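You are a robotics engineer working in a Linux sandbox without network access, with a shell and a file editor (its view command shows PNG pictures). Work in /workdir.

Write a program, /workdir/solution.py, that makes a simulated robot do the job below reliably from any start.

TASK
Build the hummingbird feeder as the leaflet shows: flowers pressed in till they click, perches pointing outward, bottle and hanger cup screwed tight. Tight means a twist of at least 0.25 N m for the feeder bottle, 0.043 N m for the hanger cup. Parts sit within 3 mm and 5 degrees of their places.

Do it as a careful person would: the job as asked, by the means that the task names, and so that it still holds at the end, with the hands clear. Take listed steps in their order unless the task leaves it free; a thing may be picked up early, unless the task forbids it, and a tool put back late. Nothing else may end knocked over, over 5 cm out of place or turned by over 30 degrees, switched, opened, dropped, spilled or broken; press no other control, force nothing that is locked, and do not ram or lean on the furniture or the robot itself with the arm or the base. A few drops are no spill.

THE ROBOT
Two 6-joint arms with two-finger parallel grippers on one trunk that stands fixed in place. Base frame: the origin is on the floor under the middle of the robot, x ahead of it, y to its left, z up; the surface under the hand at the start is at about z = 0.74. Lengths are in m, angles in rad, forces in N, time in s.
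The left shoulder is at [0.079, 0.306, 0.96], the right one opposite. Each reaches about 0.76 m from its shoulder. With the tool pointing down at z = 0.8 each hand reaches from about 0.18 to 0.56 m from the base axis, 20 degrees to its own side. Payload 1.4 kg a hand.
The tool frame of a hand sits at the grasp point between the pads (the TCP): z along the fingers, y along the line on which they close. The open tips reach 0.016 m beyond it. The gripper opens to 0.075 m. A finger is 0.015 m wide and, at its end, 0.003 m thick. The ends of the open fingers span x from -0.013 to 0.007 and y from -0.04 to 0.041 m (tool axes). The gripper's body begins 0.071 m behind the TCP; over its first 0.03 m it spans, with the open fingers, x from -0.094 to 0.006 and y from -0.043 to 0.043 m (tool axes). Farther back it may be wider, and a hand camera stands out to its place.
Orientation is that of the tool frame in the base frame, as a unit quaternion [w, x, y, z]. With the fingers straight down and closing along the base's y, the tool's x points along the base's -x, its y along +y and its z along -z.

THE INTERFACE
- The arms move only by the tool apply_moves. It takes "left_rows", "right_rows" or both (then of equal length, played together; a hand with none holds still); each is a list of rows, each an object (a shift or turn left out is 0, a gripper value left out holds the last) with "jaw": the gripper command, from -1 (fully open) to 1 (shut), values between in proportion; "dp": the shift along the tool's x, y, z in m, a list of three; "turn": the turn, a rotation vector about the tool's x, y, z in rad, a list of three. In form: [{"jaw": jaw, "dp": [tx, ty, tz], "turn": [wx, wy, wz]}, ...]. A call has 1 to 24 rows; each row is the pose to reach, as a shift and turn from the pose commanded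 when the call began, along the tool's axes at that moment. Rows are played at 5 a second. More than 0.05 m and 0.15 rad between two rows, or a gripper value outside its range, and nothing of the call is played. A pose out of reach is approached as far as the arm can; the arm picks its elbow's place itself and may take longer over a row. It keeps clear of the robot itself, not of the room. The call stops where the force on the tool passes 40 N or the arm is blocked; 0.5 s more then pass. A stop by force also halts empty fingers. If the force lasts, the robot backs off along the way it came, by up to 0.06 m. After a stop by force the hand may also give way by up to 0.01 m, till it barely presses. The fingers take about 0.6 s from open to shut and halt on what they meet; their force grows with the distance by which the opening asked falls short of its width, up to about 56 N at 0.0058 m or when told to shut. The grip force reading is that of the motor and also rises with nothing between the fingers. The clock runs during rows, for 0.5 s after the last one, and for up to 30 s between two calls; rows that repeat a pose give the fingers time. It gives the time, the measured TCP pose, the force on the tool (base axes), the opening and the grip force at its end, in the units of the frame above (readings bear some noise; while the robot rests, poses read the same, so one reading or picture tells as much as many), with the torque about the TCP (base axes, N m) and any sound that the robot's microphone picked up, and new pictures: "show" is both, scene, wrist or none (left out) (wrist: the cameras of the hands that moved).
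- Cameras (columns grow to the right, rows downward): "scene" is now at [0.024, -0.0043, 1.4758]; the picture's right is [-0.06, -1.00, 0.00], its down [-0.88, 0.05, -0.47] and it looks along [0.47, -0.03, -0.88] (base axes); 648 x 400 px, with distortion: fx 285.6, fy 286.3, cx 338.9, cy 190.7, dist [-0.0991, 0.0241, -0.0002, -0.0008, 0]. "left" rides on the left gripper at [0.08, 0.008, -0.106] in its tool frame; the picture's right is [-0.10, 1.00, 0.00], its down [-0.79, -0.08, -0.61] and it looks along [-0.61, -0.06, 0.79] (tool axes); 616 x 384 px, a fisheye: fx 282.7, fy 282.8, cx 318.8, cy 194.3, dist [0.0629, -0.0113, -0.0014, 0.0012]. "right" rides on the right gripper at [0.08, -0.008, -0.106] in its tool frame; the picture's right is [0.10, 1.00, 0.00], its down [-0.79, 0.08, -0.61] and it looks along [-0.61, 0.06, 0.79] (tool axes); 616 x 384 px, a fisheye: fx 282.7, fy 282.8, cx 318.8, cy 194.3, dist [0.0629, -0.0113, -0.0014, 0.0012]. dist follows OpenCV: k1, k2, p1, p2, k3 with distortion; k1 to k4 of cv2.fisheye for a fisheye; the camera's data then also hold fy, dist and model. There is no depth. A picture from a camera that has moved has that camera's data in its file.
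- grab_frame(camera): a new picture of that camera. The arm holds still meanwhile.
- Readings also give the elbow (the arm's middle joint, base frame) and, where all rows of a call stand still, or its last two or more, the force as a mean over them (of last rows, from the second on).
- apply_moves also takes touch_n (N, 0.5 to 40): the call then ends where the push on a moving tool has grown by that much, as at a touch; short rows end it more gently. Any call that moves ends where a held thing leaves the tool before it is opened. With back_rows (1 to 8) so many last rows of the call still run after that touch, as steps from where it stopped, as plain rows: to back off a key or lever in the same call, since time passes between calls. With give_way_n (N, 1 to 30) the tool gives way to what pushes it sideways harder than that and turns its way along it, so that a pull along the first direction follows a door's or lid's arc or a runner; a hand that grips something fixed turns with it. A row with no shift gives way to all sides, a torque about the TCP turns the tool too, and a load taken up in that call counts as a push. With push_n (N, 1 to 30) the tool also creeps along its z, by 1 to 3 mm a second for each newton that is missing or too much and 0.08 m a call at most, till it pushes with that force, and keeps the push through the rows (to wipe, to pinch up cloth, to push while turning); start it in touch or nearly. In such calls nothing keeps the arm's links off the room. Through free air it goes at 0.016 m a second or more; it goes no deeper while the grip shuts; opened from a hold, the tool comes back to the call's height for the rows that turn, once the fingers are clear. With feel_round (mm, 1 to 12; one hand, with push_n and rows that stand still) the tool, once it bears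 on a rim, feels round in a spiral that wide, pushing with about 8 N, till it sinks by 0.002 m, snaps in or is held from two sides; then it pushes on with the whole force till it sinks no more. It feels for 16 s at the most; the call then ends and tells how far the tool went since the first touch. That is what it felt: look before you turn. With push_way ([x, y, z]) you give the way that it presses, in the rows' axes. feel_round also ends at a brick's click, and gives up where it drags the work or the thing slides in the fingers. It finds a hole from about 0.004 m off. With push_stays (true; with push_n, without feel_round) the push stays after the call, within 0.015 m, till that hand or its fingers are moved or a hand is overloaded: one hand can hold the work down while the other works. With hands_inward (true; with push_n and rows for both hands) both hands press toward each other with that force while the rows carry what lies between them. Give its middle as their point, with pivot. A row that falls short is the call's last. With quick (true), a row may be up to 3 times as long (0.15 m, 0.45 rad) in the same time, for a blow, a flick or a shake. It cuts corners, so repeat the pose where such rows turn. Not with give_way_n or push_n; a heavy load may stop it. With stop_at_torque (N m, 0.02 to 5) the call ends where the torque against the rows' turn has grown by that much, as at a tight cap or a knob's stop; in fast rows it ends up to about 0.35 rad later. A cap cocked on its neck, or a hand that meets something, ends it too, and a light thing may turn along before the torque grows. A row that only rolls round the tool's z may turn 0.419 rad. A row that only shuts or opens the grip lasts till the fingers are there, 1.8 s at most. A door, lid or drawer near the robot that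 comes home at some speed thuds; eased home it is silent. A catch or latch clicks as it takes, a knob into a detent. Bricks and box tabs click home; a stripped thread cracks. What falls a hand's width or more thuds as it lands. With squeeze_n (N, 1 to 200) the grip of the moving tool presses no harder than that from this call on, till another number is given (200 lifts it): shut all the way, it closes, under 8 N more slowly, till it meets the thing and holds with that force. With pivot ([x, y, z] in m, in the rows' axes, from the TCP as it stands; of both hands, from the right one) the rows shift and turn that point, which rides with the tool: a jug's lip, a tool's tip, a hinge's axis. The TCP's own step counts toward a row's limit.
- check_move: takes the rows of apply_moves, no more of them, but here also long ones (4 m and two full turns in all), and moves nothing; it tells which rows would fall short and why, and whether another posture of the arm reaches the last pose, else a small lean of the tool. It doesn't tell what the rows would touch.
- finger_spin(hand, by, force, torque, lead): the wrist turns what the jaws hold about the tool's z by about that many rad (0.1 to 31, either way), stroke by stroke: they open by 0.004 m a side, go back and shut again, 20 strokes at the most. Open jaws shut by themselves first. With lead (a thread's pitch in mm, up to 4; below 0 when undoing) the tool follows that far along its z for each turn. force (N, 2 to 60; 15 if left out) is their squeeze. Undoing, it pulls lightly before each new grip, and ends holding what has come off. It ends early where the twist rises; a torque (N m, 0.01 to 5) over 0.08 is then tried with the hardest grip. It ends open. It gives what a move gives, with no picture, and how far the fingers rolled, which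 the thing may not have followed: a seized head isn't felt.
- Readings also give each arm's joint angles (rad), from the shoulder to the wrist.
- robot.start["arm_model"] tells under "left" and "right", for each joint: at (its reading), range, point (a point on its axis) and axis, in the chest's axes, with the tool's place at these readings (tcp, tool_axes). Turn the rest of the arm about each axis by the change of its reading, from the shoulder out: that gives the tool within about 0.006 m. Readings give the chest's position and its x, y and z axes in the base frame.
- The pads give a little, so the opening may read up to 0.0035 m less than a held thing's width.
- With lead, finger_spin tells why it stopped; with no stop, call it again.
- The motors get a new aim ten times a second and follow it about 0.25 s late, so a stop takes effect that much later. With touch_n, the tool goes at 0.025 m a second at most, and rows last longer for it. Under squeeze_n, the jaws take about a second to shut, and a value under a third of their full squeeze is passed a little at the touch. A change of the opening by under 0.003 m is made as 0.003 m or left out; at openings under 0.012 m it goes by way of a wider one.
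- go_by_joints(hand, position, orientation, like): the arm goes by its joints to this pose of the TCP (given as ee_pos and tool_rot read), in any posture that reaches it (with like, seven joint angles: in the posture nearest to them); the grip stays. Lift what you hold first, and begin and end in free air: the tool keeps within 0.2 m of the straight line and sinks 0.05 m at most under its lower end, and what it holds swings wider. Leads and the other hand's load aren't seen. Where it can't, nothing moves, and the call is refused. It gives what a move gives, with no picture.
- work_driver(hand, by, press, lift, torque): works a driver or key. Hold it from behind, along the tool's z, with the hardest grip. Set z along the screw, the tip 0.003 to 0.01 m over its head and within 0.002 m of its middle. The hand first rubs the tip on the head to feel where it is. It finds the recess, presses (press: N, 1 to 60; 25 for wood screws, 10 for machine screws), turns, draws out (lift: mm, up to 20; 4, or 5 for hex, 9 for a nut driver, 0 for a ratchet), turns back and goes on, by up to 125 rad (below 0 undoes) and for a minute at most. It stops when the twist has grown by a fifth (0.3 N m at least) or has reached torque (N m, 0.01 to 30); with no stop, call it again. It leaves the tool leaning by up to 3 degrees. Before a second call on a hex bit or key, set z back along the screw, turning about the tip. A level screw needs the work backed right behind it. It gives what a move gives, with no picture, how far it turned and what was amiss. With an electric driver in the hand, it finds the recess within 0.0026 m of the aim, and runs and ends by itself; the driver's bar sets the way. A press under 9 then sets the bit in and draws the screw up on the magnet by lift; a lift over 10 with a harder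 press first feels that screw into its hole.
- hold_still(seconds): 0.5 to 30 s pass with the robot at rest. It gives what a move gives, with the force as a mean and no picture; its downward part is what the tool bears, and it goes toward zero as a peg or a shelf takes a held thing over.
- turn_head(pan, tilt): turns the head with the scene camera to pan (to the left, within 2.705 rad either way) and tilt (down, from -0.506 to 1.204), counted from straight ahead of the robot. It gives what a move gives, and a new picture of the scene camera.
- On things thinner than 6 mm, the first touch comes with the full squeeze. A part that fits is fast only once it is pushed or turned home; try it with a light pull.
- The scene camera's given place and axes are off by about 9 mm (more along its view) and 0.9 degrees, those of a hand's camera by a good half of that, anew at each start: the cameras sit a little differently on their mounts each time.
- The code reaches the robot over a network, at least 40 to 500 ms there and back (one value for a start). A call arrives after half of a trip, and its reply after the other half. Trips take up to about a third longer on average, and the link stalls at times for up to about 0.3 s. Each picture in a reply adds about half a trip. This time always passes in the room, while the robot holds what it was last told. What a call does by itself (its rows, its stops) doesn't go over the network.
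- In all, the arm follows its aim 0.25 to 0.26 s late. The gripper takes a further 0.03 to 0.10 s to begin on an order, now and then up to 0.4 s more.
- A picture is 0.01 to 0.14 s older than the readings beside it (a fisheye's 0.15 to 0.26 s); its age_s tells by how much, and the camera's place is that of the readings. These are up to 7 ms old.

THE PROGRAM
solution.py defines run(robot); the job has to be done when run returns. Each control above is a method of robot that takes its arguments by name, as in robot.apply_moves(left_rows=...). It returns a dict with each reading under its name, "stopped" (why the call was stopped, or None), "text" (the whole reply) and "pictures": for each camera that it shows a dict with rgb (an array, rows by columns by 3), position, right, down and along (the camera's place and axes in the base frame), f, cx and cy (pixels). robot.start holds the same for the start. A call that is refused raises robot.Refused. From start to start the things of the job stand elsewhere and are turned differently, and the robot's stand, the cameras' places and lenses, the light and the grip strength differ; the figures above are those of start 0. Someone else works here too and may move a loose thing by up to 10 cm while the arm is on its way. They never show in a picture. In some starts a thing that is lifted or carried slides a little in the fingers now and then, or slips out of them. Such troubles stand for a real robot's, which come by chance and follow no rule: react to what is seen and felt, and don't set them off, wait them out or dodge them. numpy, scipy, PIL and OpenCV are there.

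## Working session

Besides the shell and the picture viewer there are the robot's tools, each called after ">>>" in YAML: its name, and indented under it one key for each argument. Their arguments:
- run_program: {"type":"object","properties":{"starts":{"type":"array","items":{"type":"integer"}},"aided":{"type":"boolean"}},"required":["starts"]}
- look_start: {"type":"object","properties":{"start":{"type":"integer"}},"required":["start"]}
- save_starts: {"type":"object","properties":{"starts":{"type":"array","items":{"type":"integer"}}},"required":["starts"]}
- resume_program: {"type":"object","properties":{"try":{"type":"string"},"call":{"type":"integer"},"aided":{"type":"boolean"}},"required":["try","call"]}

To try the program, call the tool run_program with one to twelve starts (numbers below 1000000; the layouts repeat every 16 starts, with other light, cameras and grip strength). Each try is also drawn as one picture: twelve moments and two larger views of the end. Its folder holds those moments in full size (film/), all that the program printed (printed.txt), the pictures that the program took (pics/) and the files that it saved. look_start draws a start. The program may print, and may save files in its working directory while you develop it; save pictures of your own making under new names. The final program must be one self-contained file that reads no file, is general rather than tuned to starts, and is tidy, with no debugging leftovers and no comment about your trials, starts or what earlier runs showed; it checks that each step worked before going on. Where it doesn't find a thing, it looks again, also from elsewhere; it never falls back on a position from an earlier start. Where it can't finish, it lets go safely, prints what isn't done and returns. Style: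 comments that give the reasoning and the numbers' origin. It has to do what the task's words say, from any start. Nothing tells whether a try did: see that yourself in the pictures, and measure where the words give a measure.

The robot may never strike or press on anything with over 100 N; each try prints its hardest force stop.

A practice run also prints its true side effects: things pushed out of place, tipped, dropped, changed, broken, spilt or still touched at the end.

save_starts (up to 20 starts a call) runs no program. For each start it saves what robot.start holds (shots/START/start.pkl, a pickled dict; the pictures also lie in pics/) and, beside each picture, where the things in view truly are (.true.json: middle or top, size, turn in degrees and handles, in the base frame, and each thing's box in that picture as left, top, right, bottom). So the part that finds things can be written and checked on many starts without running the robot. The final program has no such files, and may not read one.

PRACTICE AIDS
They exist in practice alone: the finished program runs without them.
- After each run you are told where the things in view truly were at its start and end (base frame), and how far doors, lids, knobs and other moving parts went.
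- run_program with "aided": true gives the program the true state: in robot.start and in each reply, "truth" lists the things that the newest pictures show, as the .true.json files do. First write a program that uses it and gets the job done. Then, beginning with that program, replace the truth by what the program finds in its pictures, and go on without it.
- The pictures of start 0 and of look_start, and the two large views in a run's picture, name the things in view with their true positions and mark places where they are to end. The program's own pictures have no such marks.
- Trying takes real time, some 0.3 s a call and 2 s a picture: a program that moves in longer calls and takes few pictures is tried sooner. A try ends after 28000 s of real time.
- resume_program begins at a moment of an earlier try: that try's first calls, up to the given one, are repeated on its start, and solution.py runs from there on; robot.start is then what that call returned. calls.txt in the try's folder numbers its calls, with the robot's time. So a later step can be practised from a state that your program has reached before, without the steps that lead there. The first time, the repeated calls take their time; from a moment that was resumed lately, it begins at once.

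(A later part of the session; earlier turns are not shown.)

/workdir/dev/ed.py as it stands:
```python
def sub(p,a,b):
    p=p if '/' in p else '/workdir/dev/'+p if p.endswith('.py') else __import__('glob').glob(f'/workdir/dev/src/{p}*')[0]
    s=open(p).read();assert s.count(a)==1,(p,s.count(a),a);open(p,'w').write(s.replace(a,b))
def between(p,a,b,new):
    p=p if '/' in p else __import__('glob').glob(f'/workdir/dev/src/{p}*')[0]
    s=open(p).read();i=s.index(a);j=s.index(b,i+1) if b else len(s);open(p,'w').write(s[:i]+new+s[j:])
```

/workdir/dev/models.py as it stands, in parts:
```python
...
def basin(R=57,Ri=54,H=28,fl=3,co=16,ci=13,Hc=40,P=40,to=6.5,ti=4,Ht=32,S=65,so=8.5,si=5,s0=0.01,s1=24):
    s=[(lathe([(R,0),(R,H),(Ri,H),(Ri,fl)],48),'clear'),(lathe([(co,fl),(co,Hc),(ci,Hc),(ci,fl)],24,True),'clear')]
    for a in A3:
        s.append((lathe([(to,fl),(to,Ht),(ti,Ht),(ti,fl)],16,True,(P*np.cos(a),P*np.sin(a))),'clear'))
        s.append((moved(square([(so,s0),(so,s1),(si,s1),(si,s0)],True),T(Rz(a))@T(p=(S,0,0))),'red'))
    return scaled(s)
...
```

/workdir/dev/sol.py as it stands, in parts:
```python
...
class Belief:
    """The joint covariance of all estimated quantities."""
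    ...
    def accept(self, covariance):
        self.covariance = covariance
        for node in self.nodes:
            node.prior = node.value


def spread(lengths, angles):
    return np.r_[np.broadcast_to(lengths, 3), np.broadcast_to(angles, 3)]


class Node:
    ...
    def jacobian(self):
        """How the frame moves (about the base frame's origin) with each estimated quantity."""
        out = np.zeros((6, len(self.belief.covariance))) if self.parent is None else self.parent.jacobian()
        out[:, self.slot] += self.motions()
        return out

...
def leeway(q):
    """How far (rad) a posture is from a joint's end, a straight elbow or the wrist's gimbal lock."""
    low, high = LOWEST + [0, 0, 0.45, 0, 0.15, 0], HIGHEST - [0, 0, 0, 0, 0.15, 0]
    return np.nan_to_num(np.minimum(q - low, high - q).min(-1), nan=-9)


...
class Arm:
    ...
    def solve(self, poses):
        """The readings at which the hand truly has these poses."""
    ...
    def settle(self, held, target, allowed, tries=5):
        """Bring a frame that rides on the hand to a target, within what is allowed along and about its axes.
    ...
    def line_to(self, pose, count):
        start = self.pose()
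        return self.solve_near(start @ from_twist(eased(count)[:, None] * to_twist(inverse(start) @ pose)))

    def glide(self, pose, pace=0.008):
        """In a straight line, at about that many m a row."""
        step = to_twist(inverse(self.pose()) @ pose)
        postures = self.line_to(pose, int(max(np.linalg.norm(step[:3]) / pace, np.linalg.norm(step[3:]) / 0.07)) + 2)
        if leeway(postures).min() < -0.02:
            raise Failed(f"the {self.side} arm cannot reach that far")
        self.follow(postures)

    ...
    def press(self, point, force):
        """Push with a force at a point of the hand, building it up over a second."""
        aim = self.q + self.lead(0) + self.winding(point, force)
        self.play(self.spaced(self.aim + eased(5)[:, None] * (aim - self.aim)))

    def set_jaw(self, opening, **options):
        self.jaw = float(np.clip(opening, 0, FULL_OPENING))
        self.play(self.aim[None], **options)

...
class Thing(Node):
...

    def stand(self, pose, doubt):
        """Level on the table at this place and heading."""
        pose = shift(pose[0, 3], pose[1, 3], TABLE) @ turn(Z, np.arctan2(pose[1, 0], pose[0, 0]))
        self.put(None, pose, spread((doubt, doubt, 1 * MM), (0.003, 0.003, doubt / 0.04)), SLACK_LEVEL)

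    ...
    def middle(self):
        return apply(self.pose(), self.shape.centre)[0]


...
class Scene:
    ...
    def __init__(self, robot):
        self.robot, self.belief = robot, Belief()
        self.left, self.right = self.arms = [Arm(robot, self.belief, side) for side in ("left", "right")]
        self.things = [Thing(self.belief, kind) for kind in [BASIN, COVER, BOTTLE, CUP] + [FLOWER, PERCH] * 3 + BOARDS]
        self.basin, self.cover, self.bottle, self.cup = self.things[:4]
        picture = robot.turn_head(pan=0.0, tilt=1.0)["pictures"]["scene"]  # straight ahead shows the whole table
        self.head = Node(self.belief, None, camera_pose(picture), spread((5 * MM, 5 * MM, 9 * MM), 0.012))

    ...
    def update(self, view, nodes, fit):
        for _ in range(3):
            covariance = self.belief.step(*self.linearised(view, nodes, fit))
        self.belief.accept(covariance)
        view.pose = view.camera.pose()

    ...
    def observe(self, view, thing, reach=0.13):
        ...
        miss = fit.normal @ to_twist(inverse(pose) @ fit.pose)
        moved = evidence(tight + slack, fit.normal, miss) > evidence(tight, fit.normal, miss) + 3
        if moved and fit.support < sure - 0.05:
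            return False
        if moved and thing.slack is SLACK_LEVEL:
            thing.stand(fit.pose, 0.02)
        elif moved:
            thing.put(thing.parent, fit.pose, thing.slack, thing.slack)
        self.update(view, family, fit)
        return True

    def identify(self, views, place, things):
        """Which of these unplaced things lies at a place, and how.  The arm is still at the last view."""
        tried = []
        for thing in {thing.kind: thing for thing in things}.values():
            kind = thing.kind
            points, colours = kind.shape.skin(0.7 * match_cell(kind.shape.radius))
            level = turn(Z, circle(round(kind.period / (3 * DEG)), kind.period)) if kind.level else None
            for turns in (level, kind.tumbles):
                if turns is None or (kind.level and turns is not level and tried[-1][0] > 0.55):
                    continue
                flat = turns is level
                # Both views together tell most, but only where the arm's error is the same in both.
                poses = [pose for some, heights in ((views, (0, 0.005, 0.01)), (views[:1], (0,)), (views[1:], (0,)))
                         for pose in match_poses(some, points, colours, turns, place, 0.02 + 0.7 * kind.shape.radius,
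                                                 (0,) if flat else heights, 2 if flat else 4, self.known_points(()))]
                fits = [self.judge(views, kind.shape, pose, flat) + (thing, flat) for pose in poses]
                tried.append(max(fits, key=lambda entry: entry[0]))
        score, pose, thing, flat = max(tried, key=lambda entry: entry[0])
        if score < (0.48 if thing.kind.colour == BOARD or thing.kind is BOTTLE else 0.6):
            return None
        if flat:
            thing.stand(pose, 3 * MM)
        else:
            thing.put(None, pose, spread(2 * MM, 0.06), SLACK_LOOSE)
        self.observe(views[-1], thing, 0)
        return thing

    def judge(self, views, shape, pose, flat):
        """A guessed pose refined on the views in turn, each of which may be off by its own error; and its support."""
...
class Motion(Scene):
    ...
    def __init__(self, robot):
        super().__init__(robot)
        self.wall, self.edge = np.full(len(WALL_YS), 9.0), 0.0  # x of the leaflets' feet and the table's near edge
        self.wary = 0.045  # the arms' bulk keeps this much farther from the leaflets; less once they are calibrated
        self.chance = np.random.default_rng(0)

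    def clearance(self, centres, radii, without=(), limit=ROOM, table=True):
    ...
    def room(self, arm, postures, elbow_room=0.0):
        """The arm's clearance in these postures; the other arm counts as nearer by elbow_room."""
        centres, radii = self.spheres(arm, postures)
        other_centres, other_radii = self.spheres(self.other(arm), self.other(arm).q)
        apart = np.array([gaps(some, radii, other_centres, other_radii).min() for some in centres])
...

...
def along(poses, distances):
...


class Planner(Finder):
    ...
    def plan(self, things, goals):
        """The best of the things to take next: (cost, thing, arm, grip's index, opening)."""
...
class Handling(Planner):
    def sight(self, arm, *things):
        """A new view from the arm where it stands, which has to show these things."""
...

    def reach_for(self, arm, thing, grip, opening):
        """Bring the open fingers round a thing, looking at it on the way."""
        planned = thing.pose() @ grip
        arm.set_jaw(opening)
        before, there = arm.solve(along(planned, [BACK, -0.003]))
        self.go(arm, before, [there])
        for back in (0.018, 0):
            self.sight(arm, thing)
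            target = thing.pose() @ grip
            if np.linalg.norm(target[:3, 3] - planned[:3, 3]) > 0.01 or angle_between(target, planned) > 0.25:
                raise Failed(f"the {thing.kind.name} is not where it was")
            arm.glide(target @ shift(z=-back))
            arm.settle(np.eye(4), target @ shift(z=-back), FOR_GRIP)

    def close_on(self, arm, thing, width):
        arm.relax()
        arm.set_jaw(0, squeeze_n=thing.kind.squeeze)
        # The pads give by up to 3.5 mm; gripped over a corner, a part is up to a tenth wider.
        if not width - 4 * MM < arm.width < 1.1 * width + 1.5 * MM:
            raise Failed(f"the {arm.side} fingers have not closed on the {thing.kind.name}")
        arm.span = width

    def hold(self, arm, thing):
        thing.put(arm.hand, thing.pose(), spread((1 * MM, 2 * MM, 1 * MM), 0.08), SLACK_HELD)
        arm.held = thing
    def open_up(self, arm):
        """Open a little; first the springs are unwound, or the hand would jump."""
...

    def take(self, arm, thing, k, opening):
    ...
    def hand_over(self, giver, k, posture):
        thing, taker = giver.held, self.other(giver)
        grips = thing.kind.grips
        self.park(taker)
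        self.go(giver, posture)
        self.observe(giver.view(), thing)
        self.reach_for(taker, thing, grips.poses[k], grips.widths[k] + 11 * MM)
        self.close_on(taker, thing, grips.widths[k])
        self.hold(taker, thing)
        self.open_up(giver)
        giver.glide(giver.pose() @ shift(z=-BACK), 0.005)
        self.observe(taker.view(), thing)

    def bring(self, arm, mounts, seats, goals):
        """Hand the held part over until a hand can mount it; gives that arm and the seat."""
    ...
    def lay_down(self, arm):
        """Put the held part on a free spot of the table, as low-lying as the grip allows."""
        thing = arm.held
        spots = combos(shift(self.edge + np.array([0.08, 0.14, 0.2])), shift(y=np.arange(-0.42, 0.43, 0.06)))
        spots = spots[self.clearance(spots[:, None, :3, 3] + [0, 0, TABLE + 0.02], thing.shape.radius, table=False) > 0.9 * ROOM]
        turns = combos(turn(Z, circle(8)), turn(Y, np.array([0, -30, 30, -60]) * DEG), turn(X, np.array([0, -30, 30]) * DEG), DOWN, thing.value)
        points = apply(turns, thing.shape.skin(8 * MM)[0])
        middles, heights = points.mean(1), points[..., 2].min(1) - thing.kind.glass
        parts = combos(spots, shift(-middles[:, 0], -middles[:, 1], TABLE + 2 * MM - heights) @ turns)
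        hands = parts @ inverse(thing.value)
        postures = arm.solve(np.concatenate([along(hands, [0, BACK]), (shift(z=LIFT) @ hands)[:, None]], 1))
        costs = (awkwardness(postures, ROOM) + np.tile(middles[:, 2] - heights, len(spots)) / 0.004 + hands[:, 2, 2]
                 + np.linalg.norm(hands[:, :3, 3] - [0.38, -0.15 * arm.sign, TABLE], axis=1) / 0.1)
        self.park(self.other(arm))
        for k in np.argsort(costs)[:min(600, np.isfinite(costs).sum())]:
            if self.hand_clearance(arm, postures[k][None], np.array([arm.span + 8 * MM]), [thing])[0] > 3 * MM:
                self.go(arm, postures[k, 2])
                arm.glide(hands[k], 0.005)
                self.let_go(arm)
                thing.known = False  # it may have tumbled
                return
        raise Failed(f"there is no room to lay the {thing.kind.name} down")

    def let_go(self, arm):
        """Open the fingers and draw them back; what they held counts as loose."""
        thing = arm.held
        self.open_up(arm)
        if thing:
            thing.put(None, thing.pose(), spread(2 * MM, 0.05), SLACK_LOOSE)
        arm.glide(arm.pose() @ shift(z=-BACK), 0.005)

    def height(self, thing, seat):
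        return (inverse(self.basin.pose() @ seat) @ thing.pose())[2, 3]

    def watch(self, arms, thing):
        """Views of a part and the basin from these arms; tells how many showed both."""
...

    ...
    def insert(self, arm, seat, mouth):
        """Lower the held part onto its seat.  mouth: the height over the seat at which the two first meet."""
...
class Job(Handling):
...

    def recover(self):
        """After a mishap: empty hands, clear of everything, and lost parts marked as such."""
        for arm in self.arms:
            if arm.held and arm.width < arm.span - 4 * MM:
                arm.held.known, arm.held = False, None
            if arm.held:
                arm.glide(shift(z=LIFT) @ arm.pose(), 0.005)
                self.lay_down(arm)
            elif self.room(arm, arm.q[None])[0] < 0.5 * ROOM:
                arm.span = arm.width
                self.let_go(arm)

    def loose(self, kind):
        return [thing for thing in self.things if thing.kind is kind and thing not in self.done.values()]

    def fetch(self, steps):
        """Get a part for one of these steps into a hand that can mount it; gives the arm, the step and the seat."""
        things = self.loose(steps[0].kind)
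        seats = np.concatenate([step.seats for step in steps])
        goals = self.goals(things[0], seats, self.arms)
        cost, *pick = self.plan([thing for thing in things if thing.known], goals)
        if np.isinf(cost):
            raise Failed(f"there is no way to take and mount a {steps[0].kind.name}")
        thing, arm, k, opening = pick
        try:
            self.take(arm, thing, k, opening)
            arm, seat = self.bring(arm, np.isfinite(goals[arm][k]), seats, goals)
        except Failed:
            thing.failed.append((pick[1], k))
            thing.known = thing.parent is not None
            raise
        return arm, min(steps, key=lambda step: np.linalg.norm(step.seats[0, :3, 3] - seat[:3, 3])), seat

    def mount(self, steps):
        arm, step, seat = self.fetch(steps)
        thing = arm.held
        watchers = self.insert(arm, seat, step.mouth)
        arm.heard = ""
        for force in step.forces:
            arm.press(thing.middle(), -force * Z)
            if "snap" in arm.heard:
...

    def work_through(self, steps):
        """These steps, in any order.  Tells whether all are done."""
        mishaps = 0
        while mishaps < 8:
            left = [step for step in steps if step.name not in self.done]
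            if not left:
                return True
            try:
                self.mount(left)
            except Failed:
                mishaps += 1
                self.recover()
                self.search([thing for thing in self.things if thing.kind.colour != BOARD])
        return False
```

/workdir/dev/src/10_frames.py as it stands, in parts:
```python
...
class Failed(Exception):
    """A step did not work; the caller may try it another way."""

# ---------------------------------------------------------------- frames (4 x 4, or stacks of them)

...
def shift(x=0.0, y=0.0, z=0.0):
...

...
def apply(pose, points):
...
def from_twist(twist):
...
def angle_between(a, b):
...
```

View /workdir/tmp/a.png

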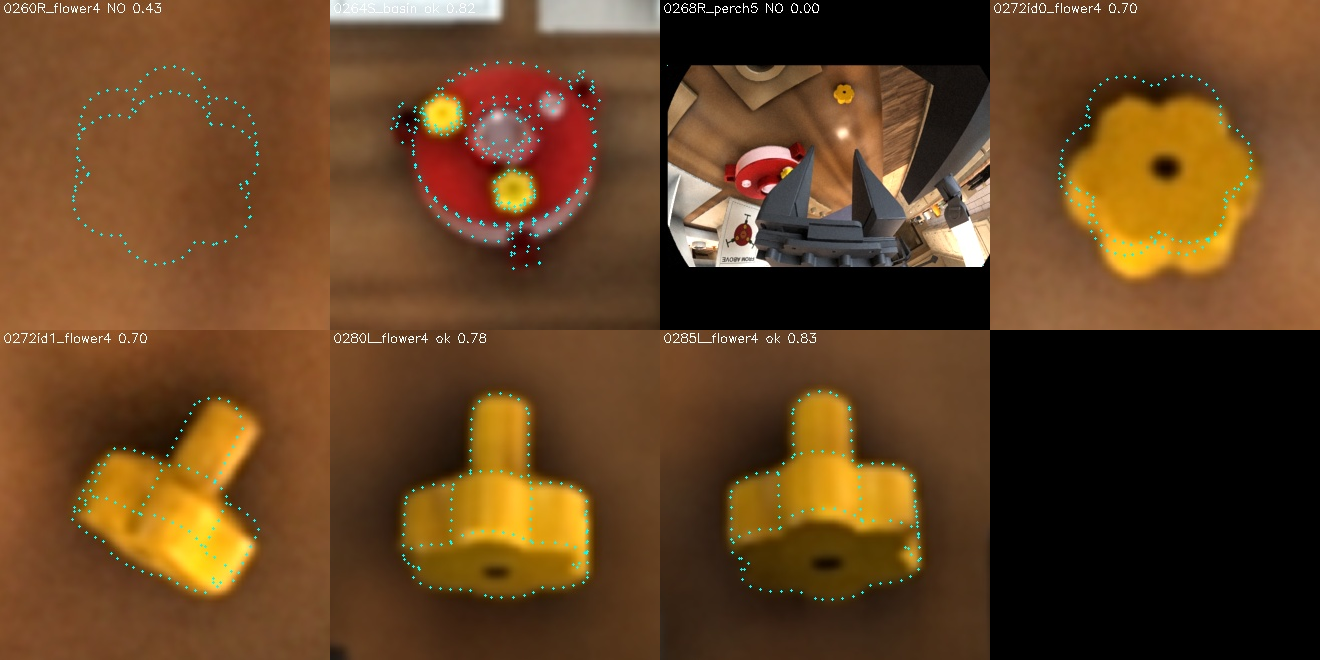

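View /workdir/runs/018_start11/film.png

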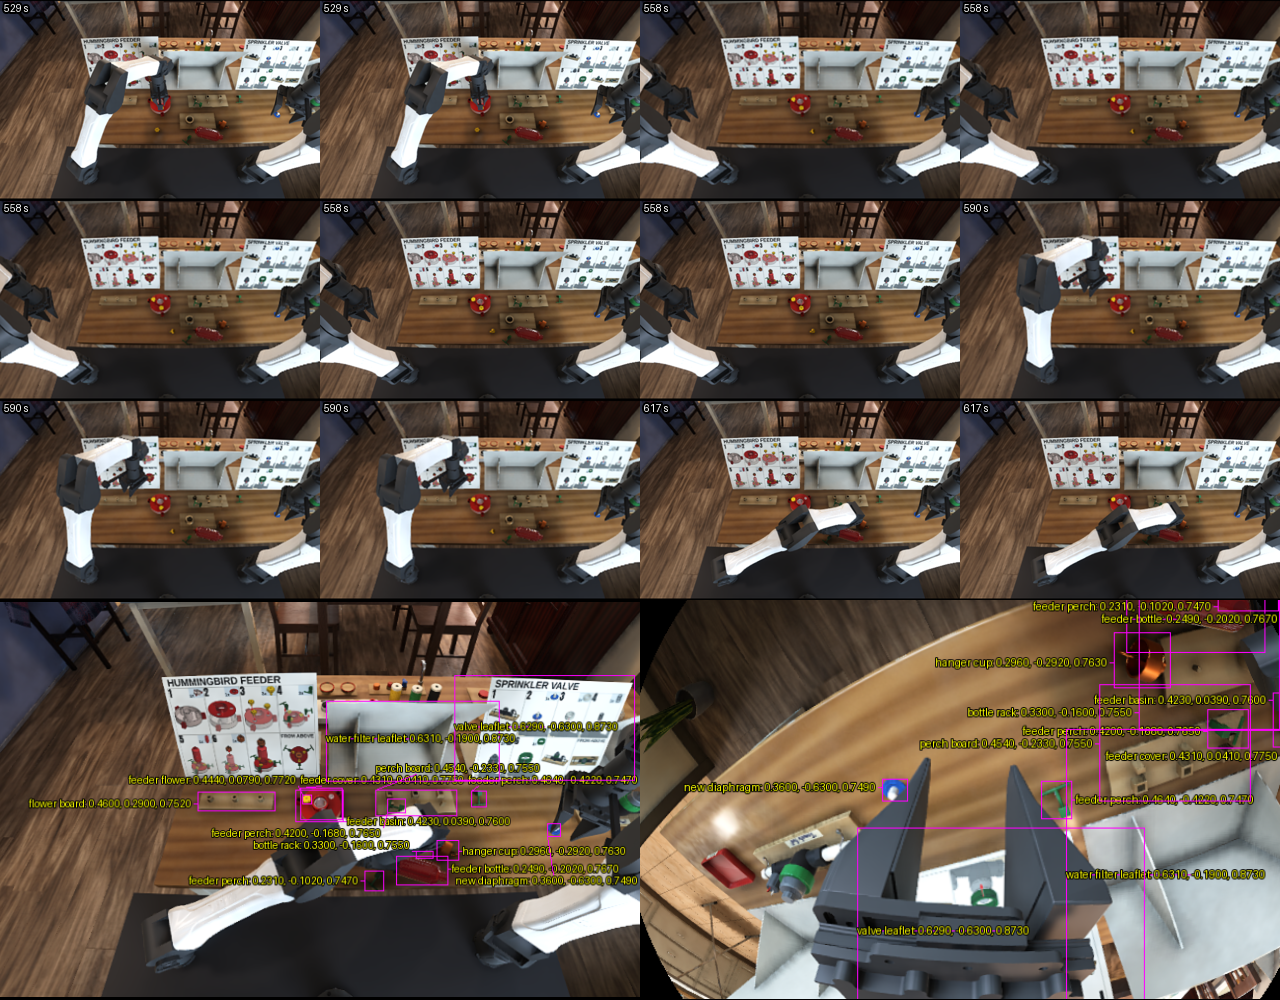

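```bash
cd /workdir/dev; python - <<'EOF'
from ed import *
sub('70','''        self.chance = np.random.default_rng(0)
''','')
sub('60','''        self.robot, self.belief = robot, Belief()''','''        self.robot, self.belief, self.chance = robot, Belief(), np.random.default_rng(0)''')
sub('60','''        self.update(view, family, fit)
        return True
''','''        self.update(view, family, fit)
        if thing.slack is SLACK_LOOSE:
            self.ground(thing)
        return True

    def ground(self, thing):
        """A loose part that is found near the table's top, or under it, rests on it."""
        points = apply(thing.pose(), thing.shape.vertices)
        lowest = points[points[:, 2].argmin()]
        miss = TABLE + thing.kind.glass - lowest[2]
        if miss > -3 * MM:
            row = np.r_[Z, np.cross(lowest, Z)] @ thing.jacobian() / (1.5 * MM)
            self.belief.accept(self.belief.step(np.outer(row, row), row * miss / (1.5 * MM)))
''')
sub('60','''        if score < (0.48 if''','''        for twist in self.chance.normal(0, spread(2 * MM, 0.18), (12, 6)):  # out of a false minimum
            if 0.4 < score < 0.82 and not flat:
                start = pose @ shift(*thing.shape.centre) @ from_twist(twist) @ shift(*-thing.shape.centre)
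                score, pose = max((score, pose), self.judge(views, thing.shape, start, flat), key=lambda entry: entry[0])
        if score < (0.48 if''')
sub('60','thing.put(None, pose, spread(2 * MM, 0.06), SLACK_LOOSE)','thing.put(None, pose, spread(3 * MM, 0.1), SLACK_LOOSE)')
sub('10','''# ---------------------------------------------------------------- frames''','''class Changed(Failed):
    """A thing has turned out to lie otherwise than was planned for."""


# ---------------------------------------------------------------- frames''')
between('85','    def reach_for','    def close_on','''    def reach_for(self, arm, thing, grip, opening):
        """Bring the open fingers round a thing, looking at it on the way."""
        planned = thing.pose() @ grip
        arm.set_jaw(opening)
        before, there = arm.solve(along(planned, [BACK, -0.003]))
        self.go(arm, before, [there])
        for back in (0.018, 0):
            self.sight(arm, thing)
            target = thing.pose() @ grip
            if np.linalg.norm(target[:3, 3] - planned[:3, 3]) > 6 * MM or angle_between(target, planned) > 0.12:
                raise Changed(f"the {thing.kind.name} is not where it was")
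            arm.glide(target @ shift(z=-back))
            arm.settle(np.eye(4), target @ shift(z=-back), FOR_GRIP)
            if np.linalg.norm(arm.pose()[:3, 3] - (target @ shift(z=-back))[:3, 3]) > 4 * MM:
                raise Failed(f"the {arm.side} hand does not get to the {thing.kind.name}")

    def back_off(self, arm):
        """Draw the hand back along its fingers; where the arm cannot, then upward."""
        for back, up in ((BACK, 0), (BACK / 2, LIFT / 2), (0, LIFT), (BACK / 3, 0)):
            pose = shift(z=up) @ arm.pose() @ shift(z=-back)
            if leeway(arm.line_to(pose, 4)).min() > 0:
                return arm.glide(pose, 0.005)

''')
between('85','    def let_go','    def height','')
sub('85','''                self.let_go(arm)
                thing.known = False  # it may have tumbled
                return
''','''                self.open_up(arm)
                thing.lose()  # it may tumble
                return self.back_off(arm)
''')
sub('85','giver.glide(giver.pose() @ shift(z=-BACK), 0.005)','self.back_off(giver)')
sub('55','''    def stand(self''','''    def lose(self):
        self.put(None, self.pose(), SLACK_LOOSE, SLACK_LOOSE)
        self.known = False

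    def stand(self''')
between('90','    def recover','    def work_through','''    def recover(self):
        """After a mishap: empty hands, clear of everything, and lost parts marked as such."""
        for arm in self.arms:
            if arm.held and arm.width < arm.span - 4 * MM:
                arm.held.lose()
                arm.held = None
        for arm in sorted(self.arms, key=lambda arm: arm.held is not None):
            if arm.held:
                arm.glide(shift(z=LIFT) @ arm.pose(), 0.005)
                self.lay_down(arm)
            elif self.room(arm, arm.q[None])[0] < 0.5 * ROOM:
                if arm.jaw == 0:
                    self.open_up(arm)
                self.back_off(arm)

    def loose(self, kind):
        return [thing for thing in self.things if thing.kind is kind and thing not in self.done.values()]

    def fetch(self, steps):
        """Get a part for one of these steps into a hand that can mount it; gives the arm, the step and the seat."""
        things = self.loose(steps[0].kind)
        seats = np.concatenate([step.seats for step in steps])
        goals = self.goals(things[0], seats, self.arms)
        for attempt in range(3):
            cost, *pick = self.plan([thing for thing in things if thing.known], goals)
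            if np.isinf(cost):
                break
            thing, first, k, opening = pick
            try:
                self.take(first, thing, k, opening)
                arm, seat = self.bring(first, np.isfinite(goals[first][k]), seats, goals)
                return arm, min(steps, key=lambda step: np.linalg.norm(step.seats[0, :3, 3] - seat[:3, 3])), seat
            except Failed as mishap:
                if isinstance(mishap, Changed) and thing.parent is None and attempt < 2:
                    self.recover()
                    continue
                thing.failed.append((first, k))
                if thing.parent is None:
                    thing.lose()
                raise
        raise Failed(f"there is no way to take and mount a {steps[0].kind.name}")

    def release(self, arm):
        """Leave the held part on the basin."""
        thing = arm.held
        self.open_up(arm)
        thing.put(self.basin, thing.pose(), spread(1.5 * MM, 0.04), SLACK_MOUNTED)
        self.back_off(arm)

    def mount(self, steps):
        arm, step, seat = self.fetch(steps)
        thing = arm.held
        watchers = self.insert(arm, seat, step.mouth)
        arm.heard = ""
        for force in step.forces:
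            arm.press(thing.middle(), -force * Z)
            if "snap" in arm.heard:
                break
        self.release(arm)
        if not self.watch(watchers, thing) or abs(self.height(thing, seat)) > 3 * MM:
            thing.lose()
            raise Failed(f"the {thing.kind.name} is not on its seat")
        self.done[step.name] = thing

''')
EOF
```

```text
(no output)
```

>>> resume_program:
  try: "014_start11"
  call: 252

```text
start 11: the program ran to its end; ended at 1100 s after 333 calls; force stops 0; side effects: none; picture: runs/019_start11/film.png
truly, at the start (base frame, m): feeder basin middle [0.425, 0.039, 0.76], turned -79.0 degrees; feeder cover middle [0.338, 0.229, 0.749], turned 70.0 degrees; feeder perch middle [0.464, -0.422, 0.747], turned -174.0 degrees; feeder perch middle [0.42, -0.168, 0.765], turned 72.0 degrees; feeder perch middle [0.231, -0.102, 0.747], turned 139.0 degrees; feeder flower middle [0.365, 0.338, 0.752], turned 27.0 degrees; feeder flower middle [0.307, 0.109, 0.752], turned 20.0 degrees; feeder flower middle [0.276, 0.053, 0.752], turned 66.0 degrees; feeder bottle middle [0.252, -0.2, 0.768], turned -107.0 degrees; hanger cup middle [0.296, -0.292, 0.763], turned -121.0 degrees; bottle rack middle [0.33, -0.16, 0.755], turned -90.0 degrees; perch board middle [0.454, -0.233, 0.755], turned -89.0 degrees; water filter leaflet middle [0.631, -0.19, 0.873], turned 90.0 degrees; flower board middle [0.46, 0.29, 0.752], turned -90.0 degrees; feeder leaflet middle [0.638, 0.257, 0.873], turned -90.0 degrees
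truly, at the end (base frame, m): feeder basin middle [0.331, 0.075, 0.76], turned 43.0 degrees; feeder cover middle [0.325, 0.082, 0.775], turned 163.0 degrees; feeder perch middle [0.464, -0.422, 0.747], turned -174.0 degrees; feeder perch middle [0.42, -0.168, 0.765], turned 72.0 degrees; feeder perch middle [0.231, -0.102, 0.747], turned 139.0 degrees; feeder flower middle [0.286, 0.073, 0.772], turned -77.0 degrees; feeder flower middle [0.353, 0.052, 0.772], turned 163.0 degrees; feeder flower middle [0.337, 0.12, 0.772], turned -134.0 degrees; feeder bottle middle [0.252, -0.2, 0.768], turned -107.0 degrees; hanger cup middle [0.296, -0.292, 0.763], turned -121.0 degrees; new diaphragm middle [0.36, -0.63, 0.749], turned -90.0 degrees; flower board middle [0.46, 0.29, 0.752], turned -90.0 degrees; perch board middle [0.454, -0.233, 0.755], turned -89.0 degrees; bottle rack middle [0.33, -0.16, 0.755], turned -90.0 degrees; valve leaflet middle [0.629, -0.63, 0.873], turned -90.0 degrees; valve bonnet middle [0.41, -0.85, 0.832], turned -90.0 degrees
EXC
```

```bash
cat > /workdir/dev/lg.sh <<'EOF'
#!/bin/bash
# lg.sh RUN [level]: brief log
f=$(ls -d /workdir/runs/$1* | head -1)/log.txt
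if [ "$2" = v ]; then P="XXX"; elif [ "$2" = m ]; then P="settle . ok|obs . .* ok|<fetch|<mount|^   "; else P="settle |obs . .* ok|<fetch|<mount|^   |<watch|<press|fingers [LR] sup|CHECKPOINT held|^  File|IDENT.*B\(|sup 0.00 n 0"; fi
grep -v -E "$P" $f | cut -c1-${W:-175}
EOF
chmod +x /workdir/dev/lg.sh; /workdir/dev/lg.sh 019 | head -90
```

```text
[252] >take right flower4 (260.7 51.8 -2.4 | yaw 156.3 tilt 2.1) k121 w23 at [ 0.  -0.  30.3] z [-0.  0. -1.] open 39 tilt 2
[260] obs R flower4 NO sup 0.00 0.00 0.43 0.44 n 88 rel [0.0 0.0 0.0 mm 0.0 0.0 0.0 deg] own 0.0 0.1s
[260] FAILED the right camera does not find the flower
[272] IDENT at [ 0.255 -0.026] -> flower4(257.4 -14.5 3.1 | yaw -74.9 tilt 56.3) [0.79 0.78 0.78 0.78 0.78 0.78] 1.7s
[272] >take left flower4 (257.4 -14.5 3.1 | yaw -74.9 tilt 56.3) k18 w23 at [-7.283  0.    27.283] z [ 0.707  0.    -0.707] open 39 tilt 14
[288] <take width 23.6 grip off [1.0 0.3 0.3 mm 0.8 -1.3 -0.3 deg]
[288] >insert left seat [40.   0.  19.5] basin (415.8 37.8 1.0 | yaw -49.0 tilt 0.1)
[319] obs L flower4 NO sup 0.01 0.02 0.01 0.04 0.00 0.00 0.07 0.00 0.02 0.00 0.01 0.00 n 23 rel [0.0 0.0 0.0 mm 0.0 0.0 0.0 deg] own 0.0 0.4s
[321] apply_moves: heard: snap | stops so far: 1 | stopped in row 5 (left hand): the arm was blocked; the commanded pose is now the measured one
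[322] go_by_joints: stops so far: 1
[322] FAILED the left arm stopped: stopped in row 5 (left hand): the arm was blocked; the commanded pose is now the measured one
[323] apply_moves: stops so far: 1
[323] >lay_down left flower4
[325] apply_moves: stops so far: 1
[326] apply_moves: stops so far: 1
[327] apply_moves: stops so far: 1
[328] apply_moves: stops so far: 1
[329] apply_moves: stops so far: 1
[330] apply_moves: stops so far: 1
[332] apply_moves: stops so far: 1
[333] obs S basin NO sup 0.00 0.00 0.22 0.20 n 231 rel [0.0 0.0 0.0 mm 0.0 0.0 0.0 deg] own 0.0 0.5s
[335] apply_moves: stops so far: 1
[336] obs L basin NO sup 0.00 n 412 rel [0.0 0.0 0.0 mm 0.0 0.0 0.0 deg] own 0.0 0.2s
[338] apply_moves: stops so far: 1
[339] obs L basin NO sup 0.00 n 498 rel [0.0 0.0 0.0 mm 0.0 0.0 0.0 deg] own 0.0 0.1s
[339] IDENT at [0.315 0.1  ] -> flower4(310.9 129.7 20.2 | yaw 128.1 tilt 1.7) [0.79 0.79 0.79 0.78 0.78 0.78] 1.8s
[339] >take right flower4 (310.9 129.7 20.2 | yaw 128.1 tilt 1.7) k25 w23 at [-0.   0.  30.3] z [ 0.  0. -1.] open 39 tilt 2
[341] apply_moves: stops so far: 1
[342] apply_moves: stops so far: 1
[343] apply_moves: stops so far: 1
[345] apply_moves: stops so far: 1
[346] apply_moves: stops so far: 1
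[348] apply_moves: stops so far: 1
[349] apply_moves: stops so far: 1
[350] apply_moves: stops so far: 1
[351] apply_moves: stops so far: 1
[352] apply_moves: stops so far: 1
[353] apply_moves: stops so far: 1
[355] apply_moves: stops so far: 1
[356] apply_moves: stops so far: 1
[357] apply_moves: stops so far: 1
[358] apply_moves: stops so far: 1
[359] apply_moves: stops so far: 1
[360] apply_moves: stops so far: 1
[360] FAILED the right hand does not get to the flower
[362] apply_moves: stops so far: 1
[363] apply_moves: stops so far: 1
[364] obs S basin NO sup 0.00 0.00 0.22 0.22 n 232 rel [0.0 0.0 0.0 mm 0.0 0.0 0.0 deg] own 0.0 0.6s
[366] apply_moves: stops so far: 1
[367] obs L basin NO sup 0.00 n 405 rel [0.0 0.0 0.0 mm 0.0 0.0 0.0 deg] own 0.0 0.2s
[369] apply_moves: stops so far: 1
[370] obs L basin NO sup 0.00 n 481 rel [0.0 0.0 0.0 mm 0.0 0.0 0.0 deg] own 0.0 0.1s
[370] IDENT at [0.315 0.1  ] -> flower4(311.3 130.6 19.5 | yaw 8.1 tilt 1.4) [0.8  0.8  0.79 0.79 0.79 0.79] 1.9s
[370] >take right flower4 (311.3 130.6 19.5 | yaw 8.1 tilt 1.4) k120 w23 at [ 0.  -0.  30.3] z [-0.  0. -1.] open 39 tilt 1
[372] apply_moves: stops so far: 1
[373] apply_moves: stops so far: 1
[374] apply_moves: stops so far: 1
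[376] apply_moves: stops so far: 1
[377] apply_moves: stops so far: 1
[378] apply_moves: stops so far: 1
[380] apply_moves: stops so far: 1
[381] apply_moves: stops so far: 1
[382] apply_moves: stops so far: 1
[383] apply_moves: stops so far: 1
[384] apply_moves: stops so far: 1
[385] apply_moves: stops so far: 1
[385] FAILED the right hand does not get to the flower
[387] apply_moves: stops so far: 1
[388] apply_moves: stops so far: 1
[389] apply_moves: stops so far: 1
[390] obs S basin NO sup 0.00 0.00 0.22 0.21 n 230 rel [0.0 0.0 0.0 mm 0.0 0.0 0.0 deg] own 0.0 0.5s
[392] apply_moves: stops so far: 1
[393] obs L basin NO sup 0.00 n 411 rel [0.0 0.0 0.0 mm 0.0 0.0 0.0 deg] own 0.0 0.1s
[395] apply_moves: stops so far: 1
[396] obs L basin NO sup 0.00 n 495 rel [0.0 0.0 0.0 mm 0.0 0.0 0.0 deg] own 0.0 0.2s
[396] IDENT at [0.315 0.1  ] -> flower4(310.8 129.4 19.9 | yaw 129.0 tilt 1.2) [0.79 0.79 0.78 0.78 0.78 0.78] 1.8s
[396] >take left flower4 (310.8 129.4 19.9 | yaw 129.0 tilt 1.2) k27 w23 at [ 2.666  0.    29.949] z [-0.259  0.    -0.966] open 39 tilt 14
[397] apply_moves: stops so far: 1
[399] apply_moves: stops so far: 1
[401] apply_moves: stops so far: 1
[402] apply_moves: stops so far: 1
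[404] apply_moves: stops so far: 1
[405] apply_moves: stops so far: 1
[406] apply_moves: stops so far: 1
[407] apply_moves: stops so far: 1
[408] <take width 23.9 grip off [1.3 0.6 1.9 mm 4.4 -11.8 2.5 deg]
[408] >insert left seat [40.   0.  19.5] basin (415.8 37.9 0.0 | yaw -49.0 tilt 0.0)
[410] apply_moves: stops so far: 1
[411] obs L basin NO sup 0.15 0.20 0.28 0.15 n 607 rel [0.0 0.0 0.0 mm 0.0 0.0 0.0 deg] own 0.0 1.1s
[411] FAILED the left camera does not find the basin
```

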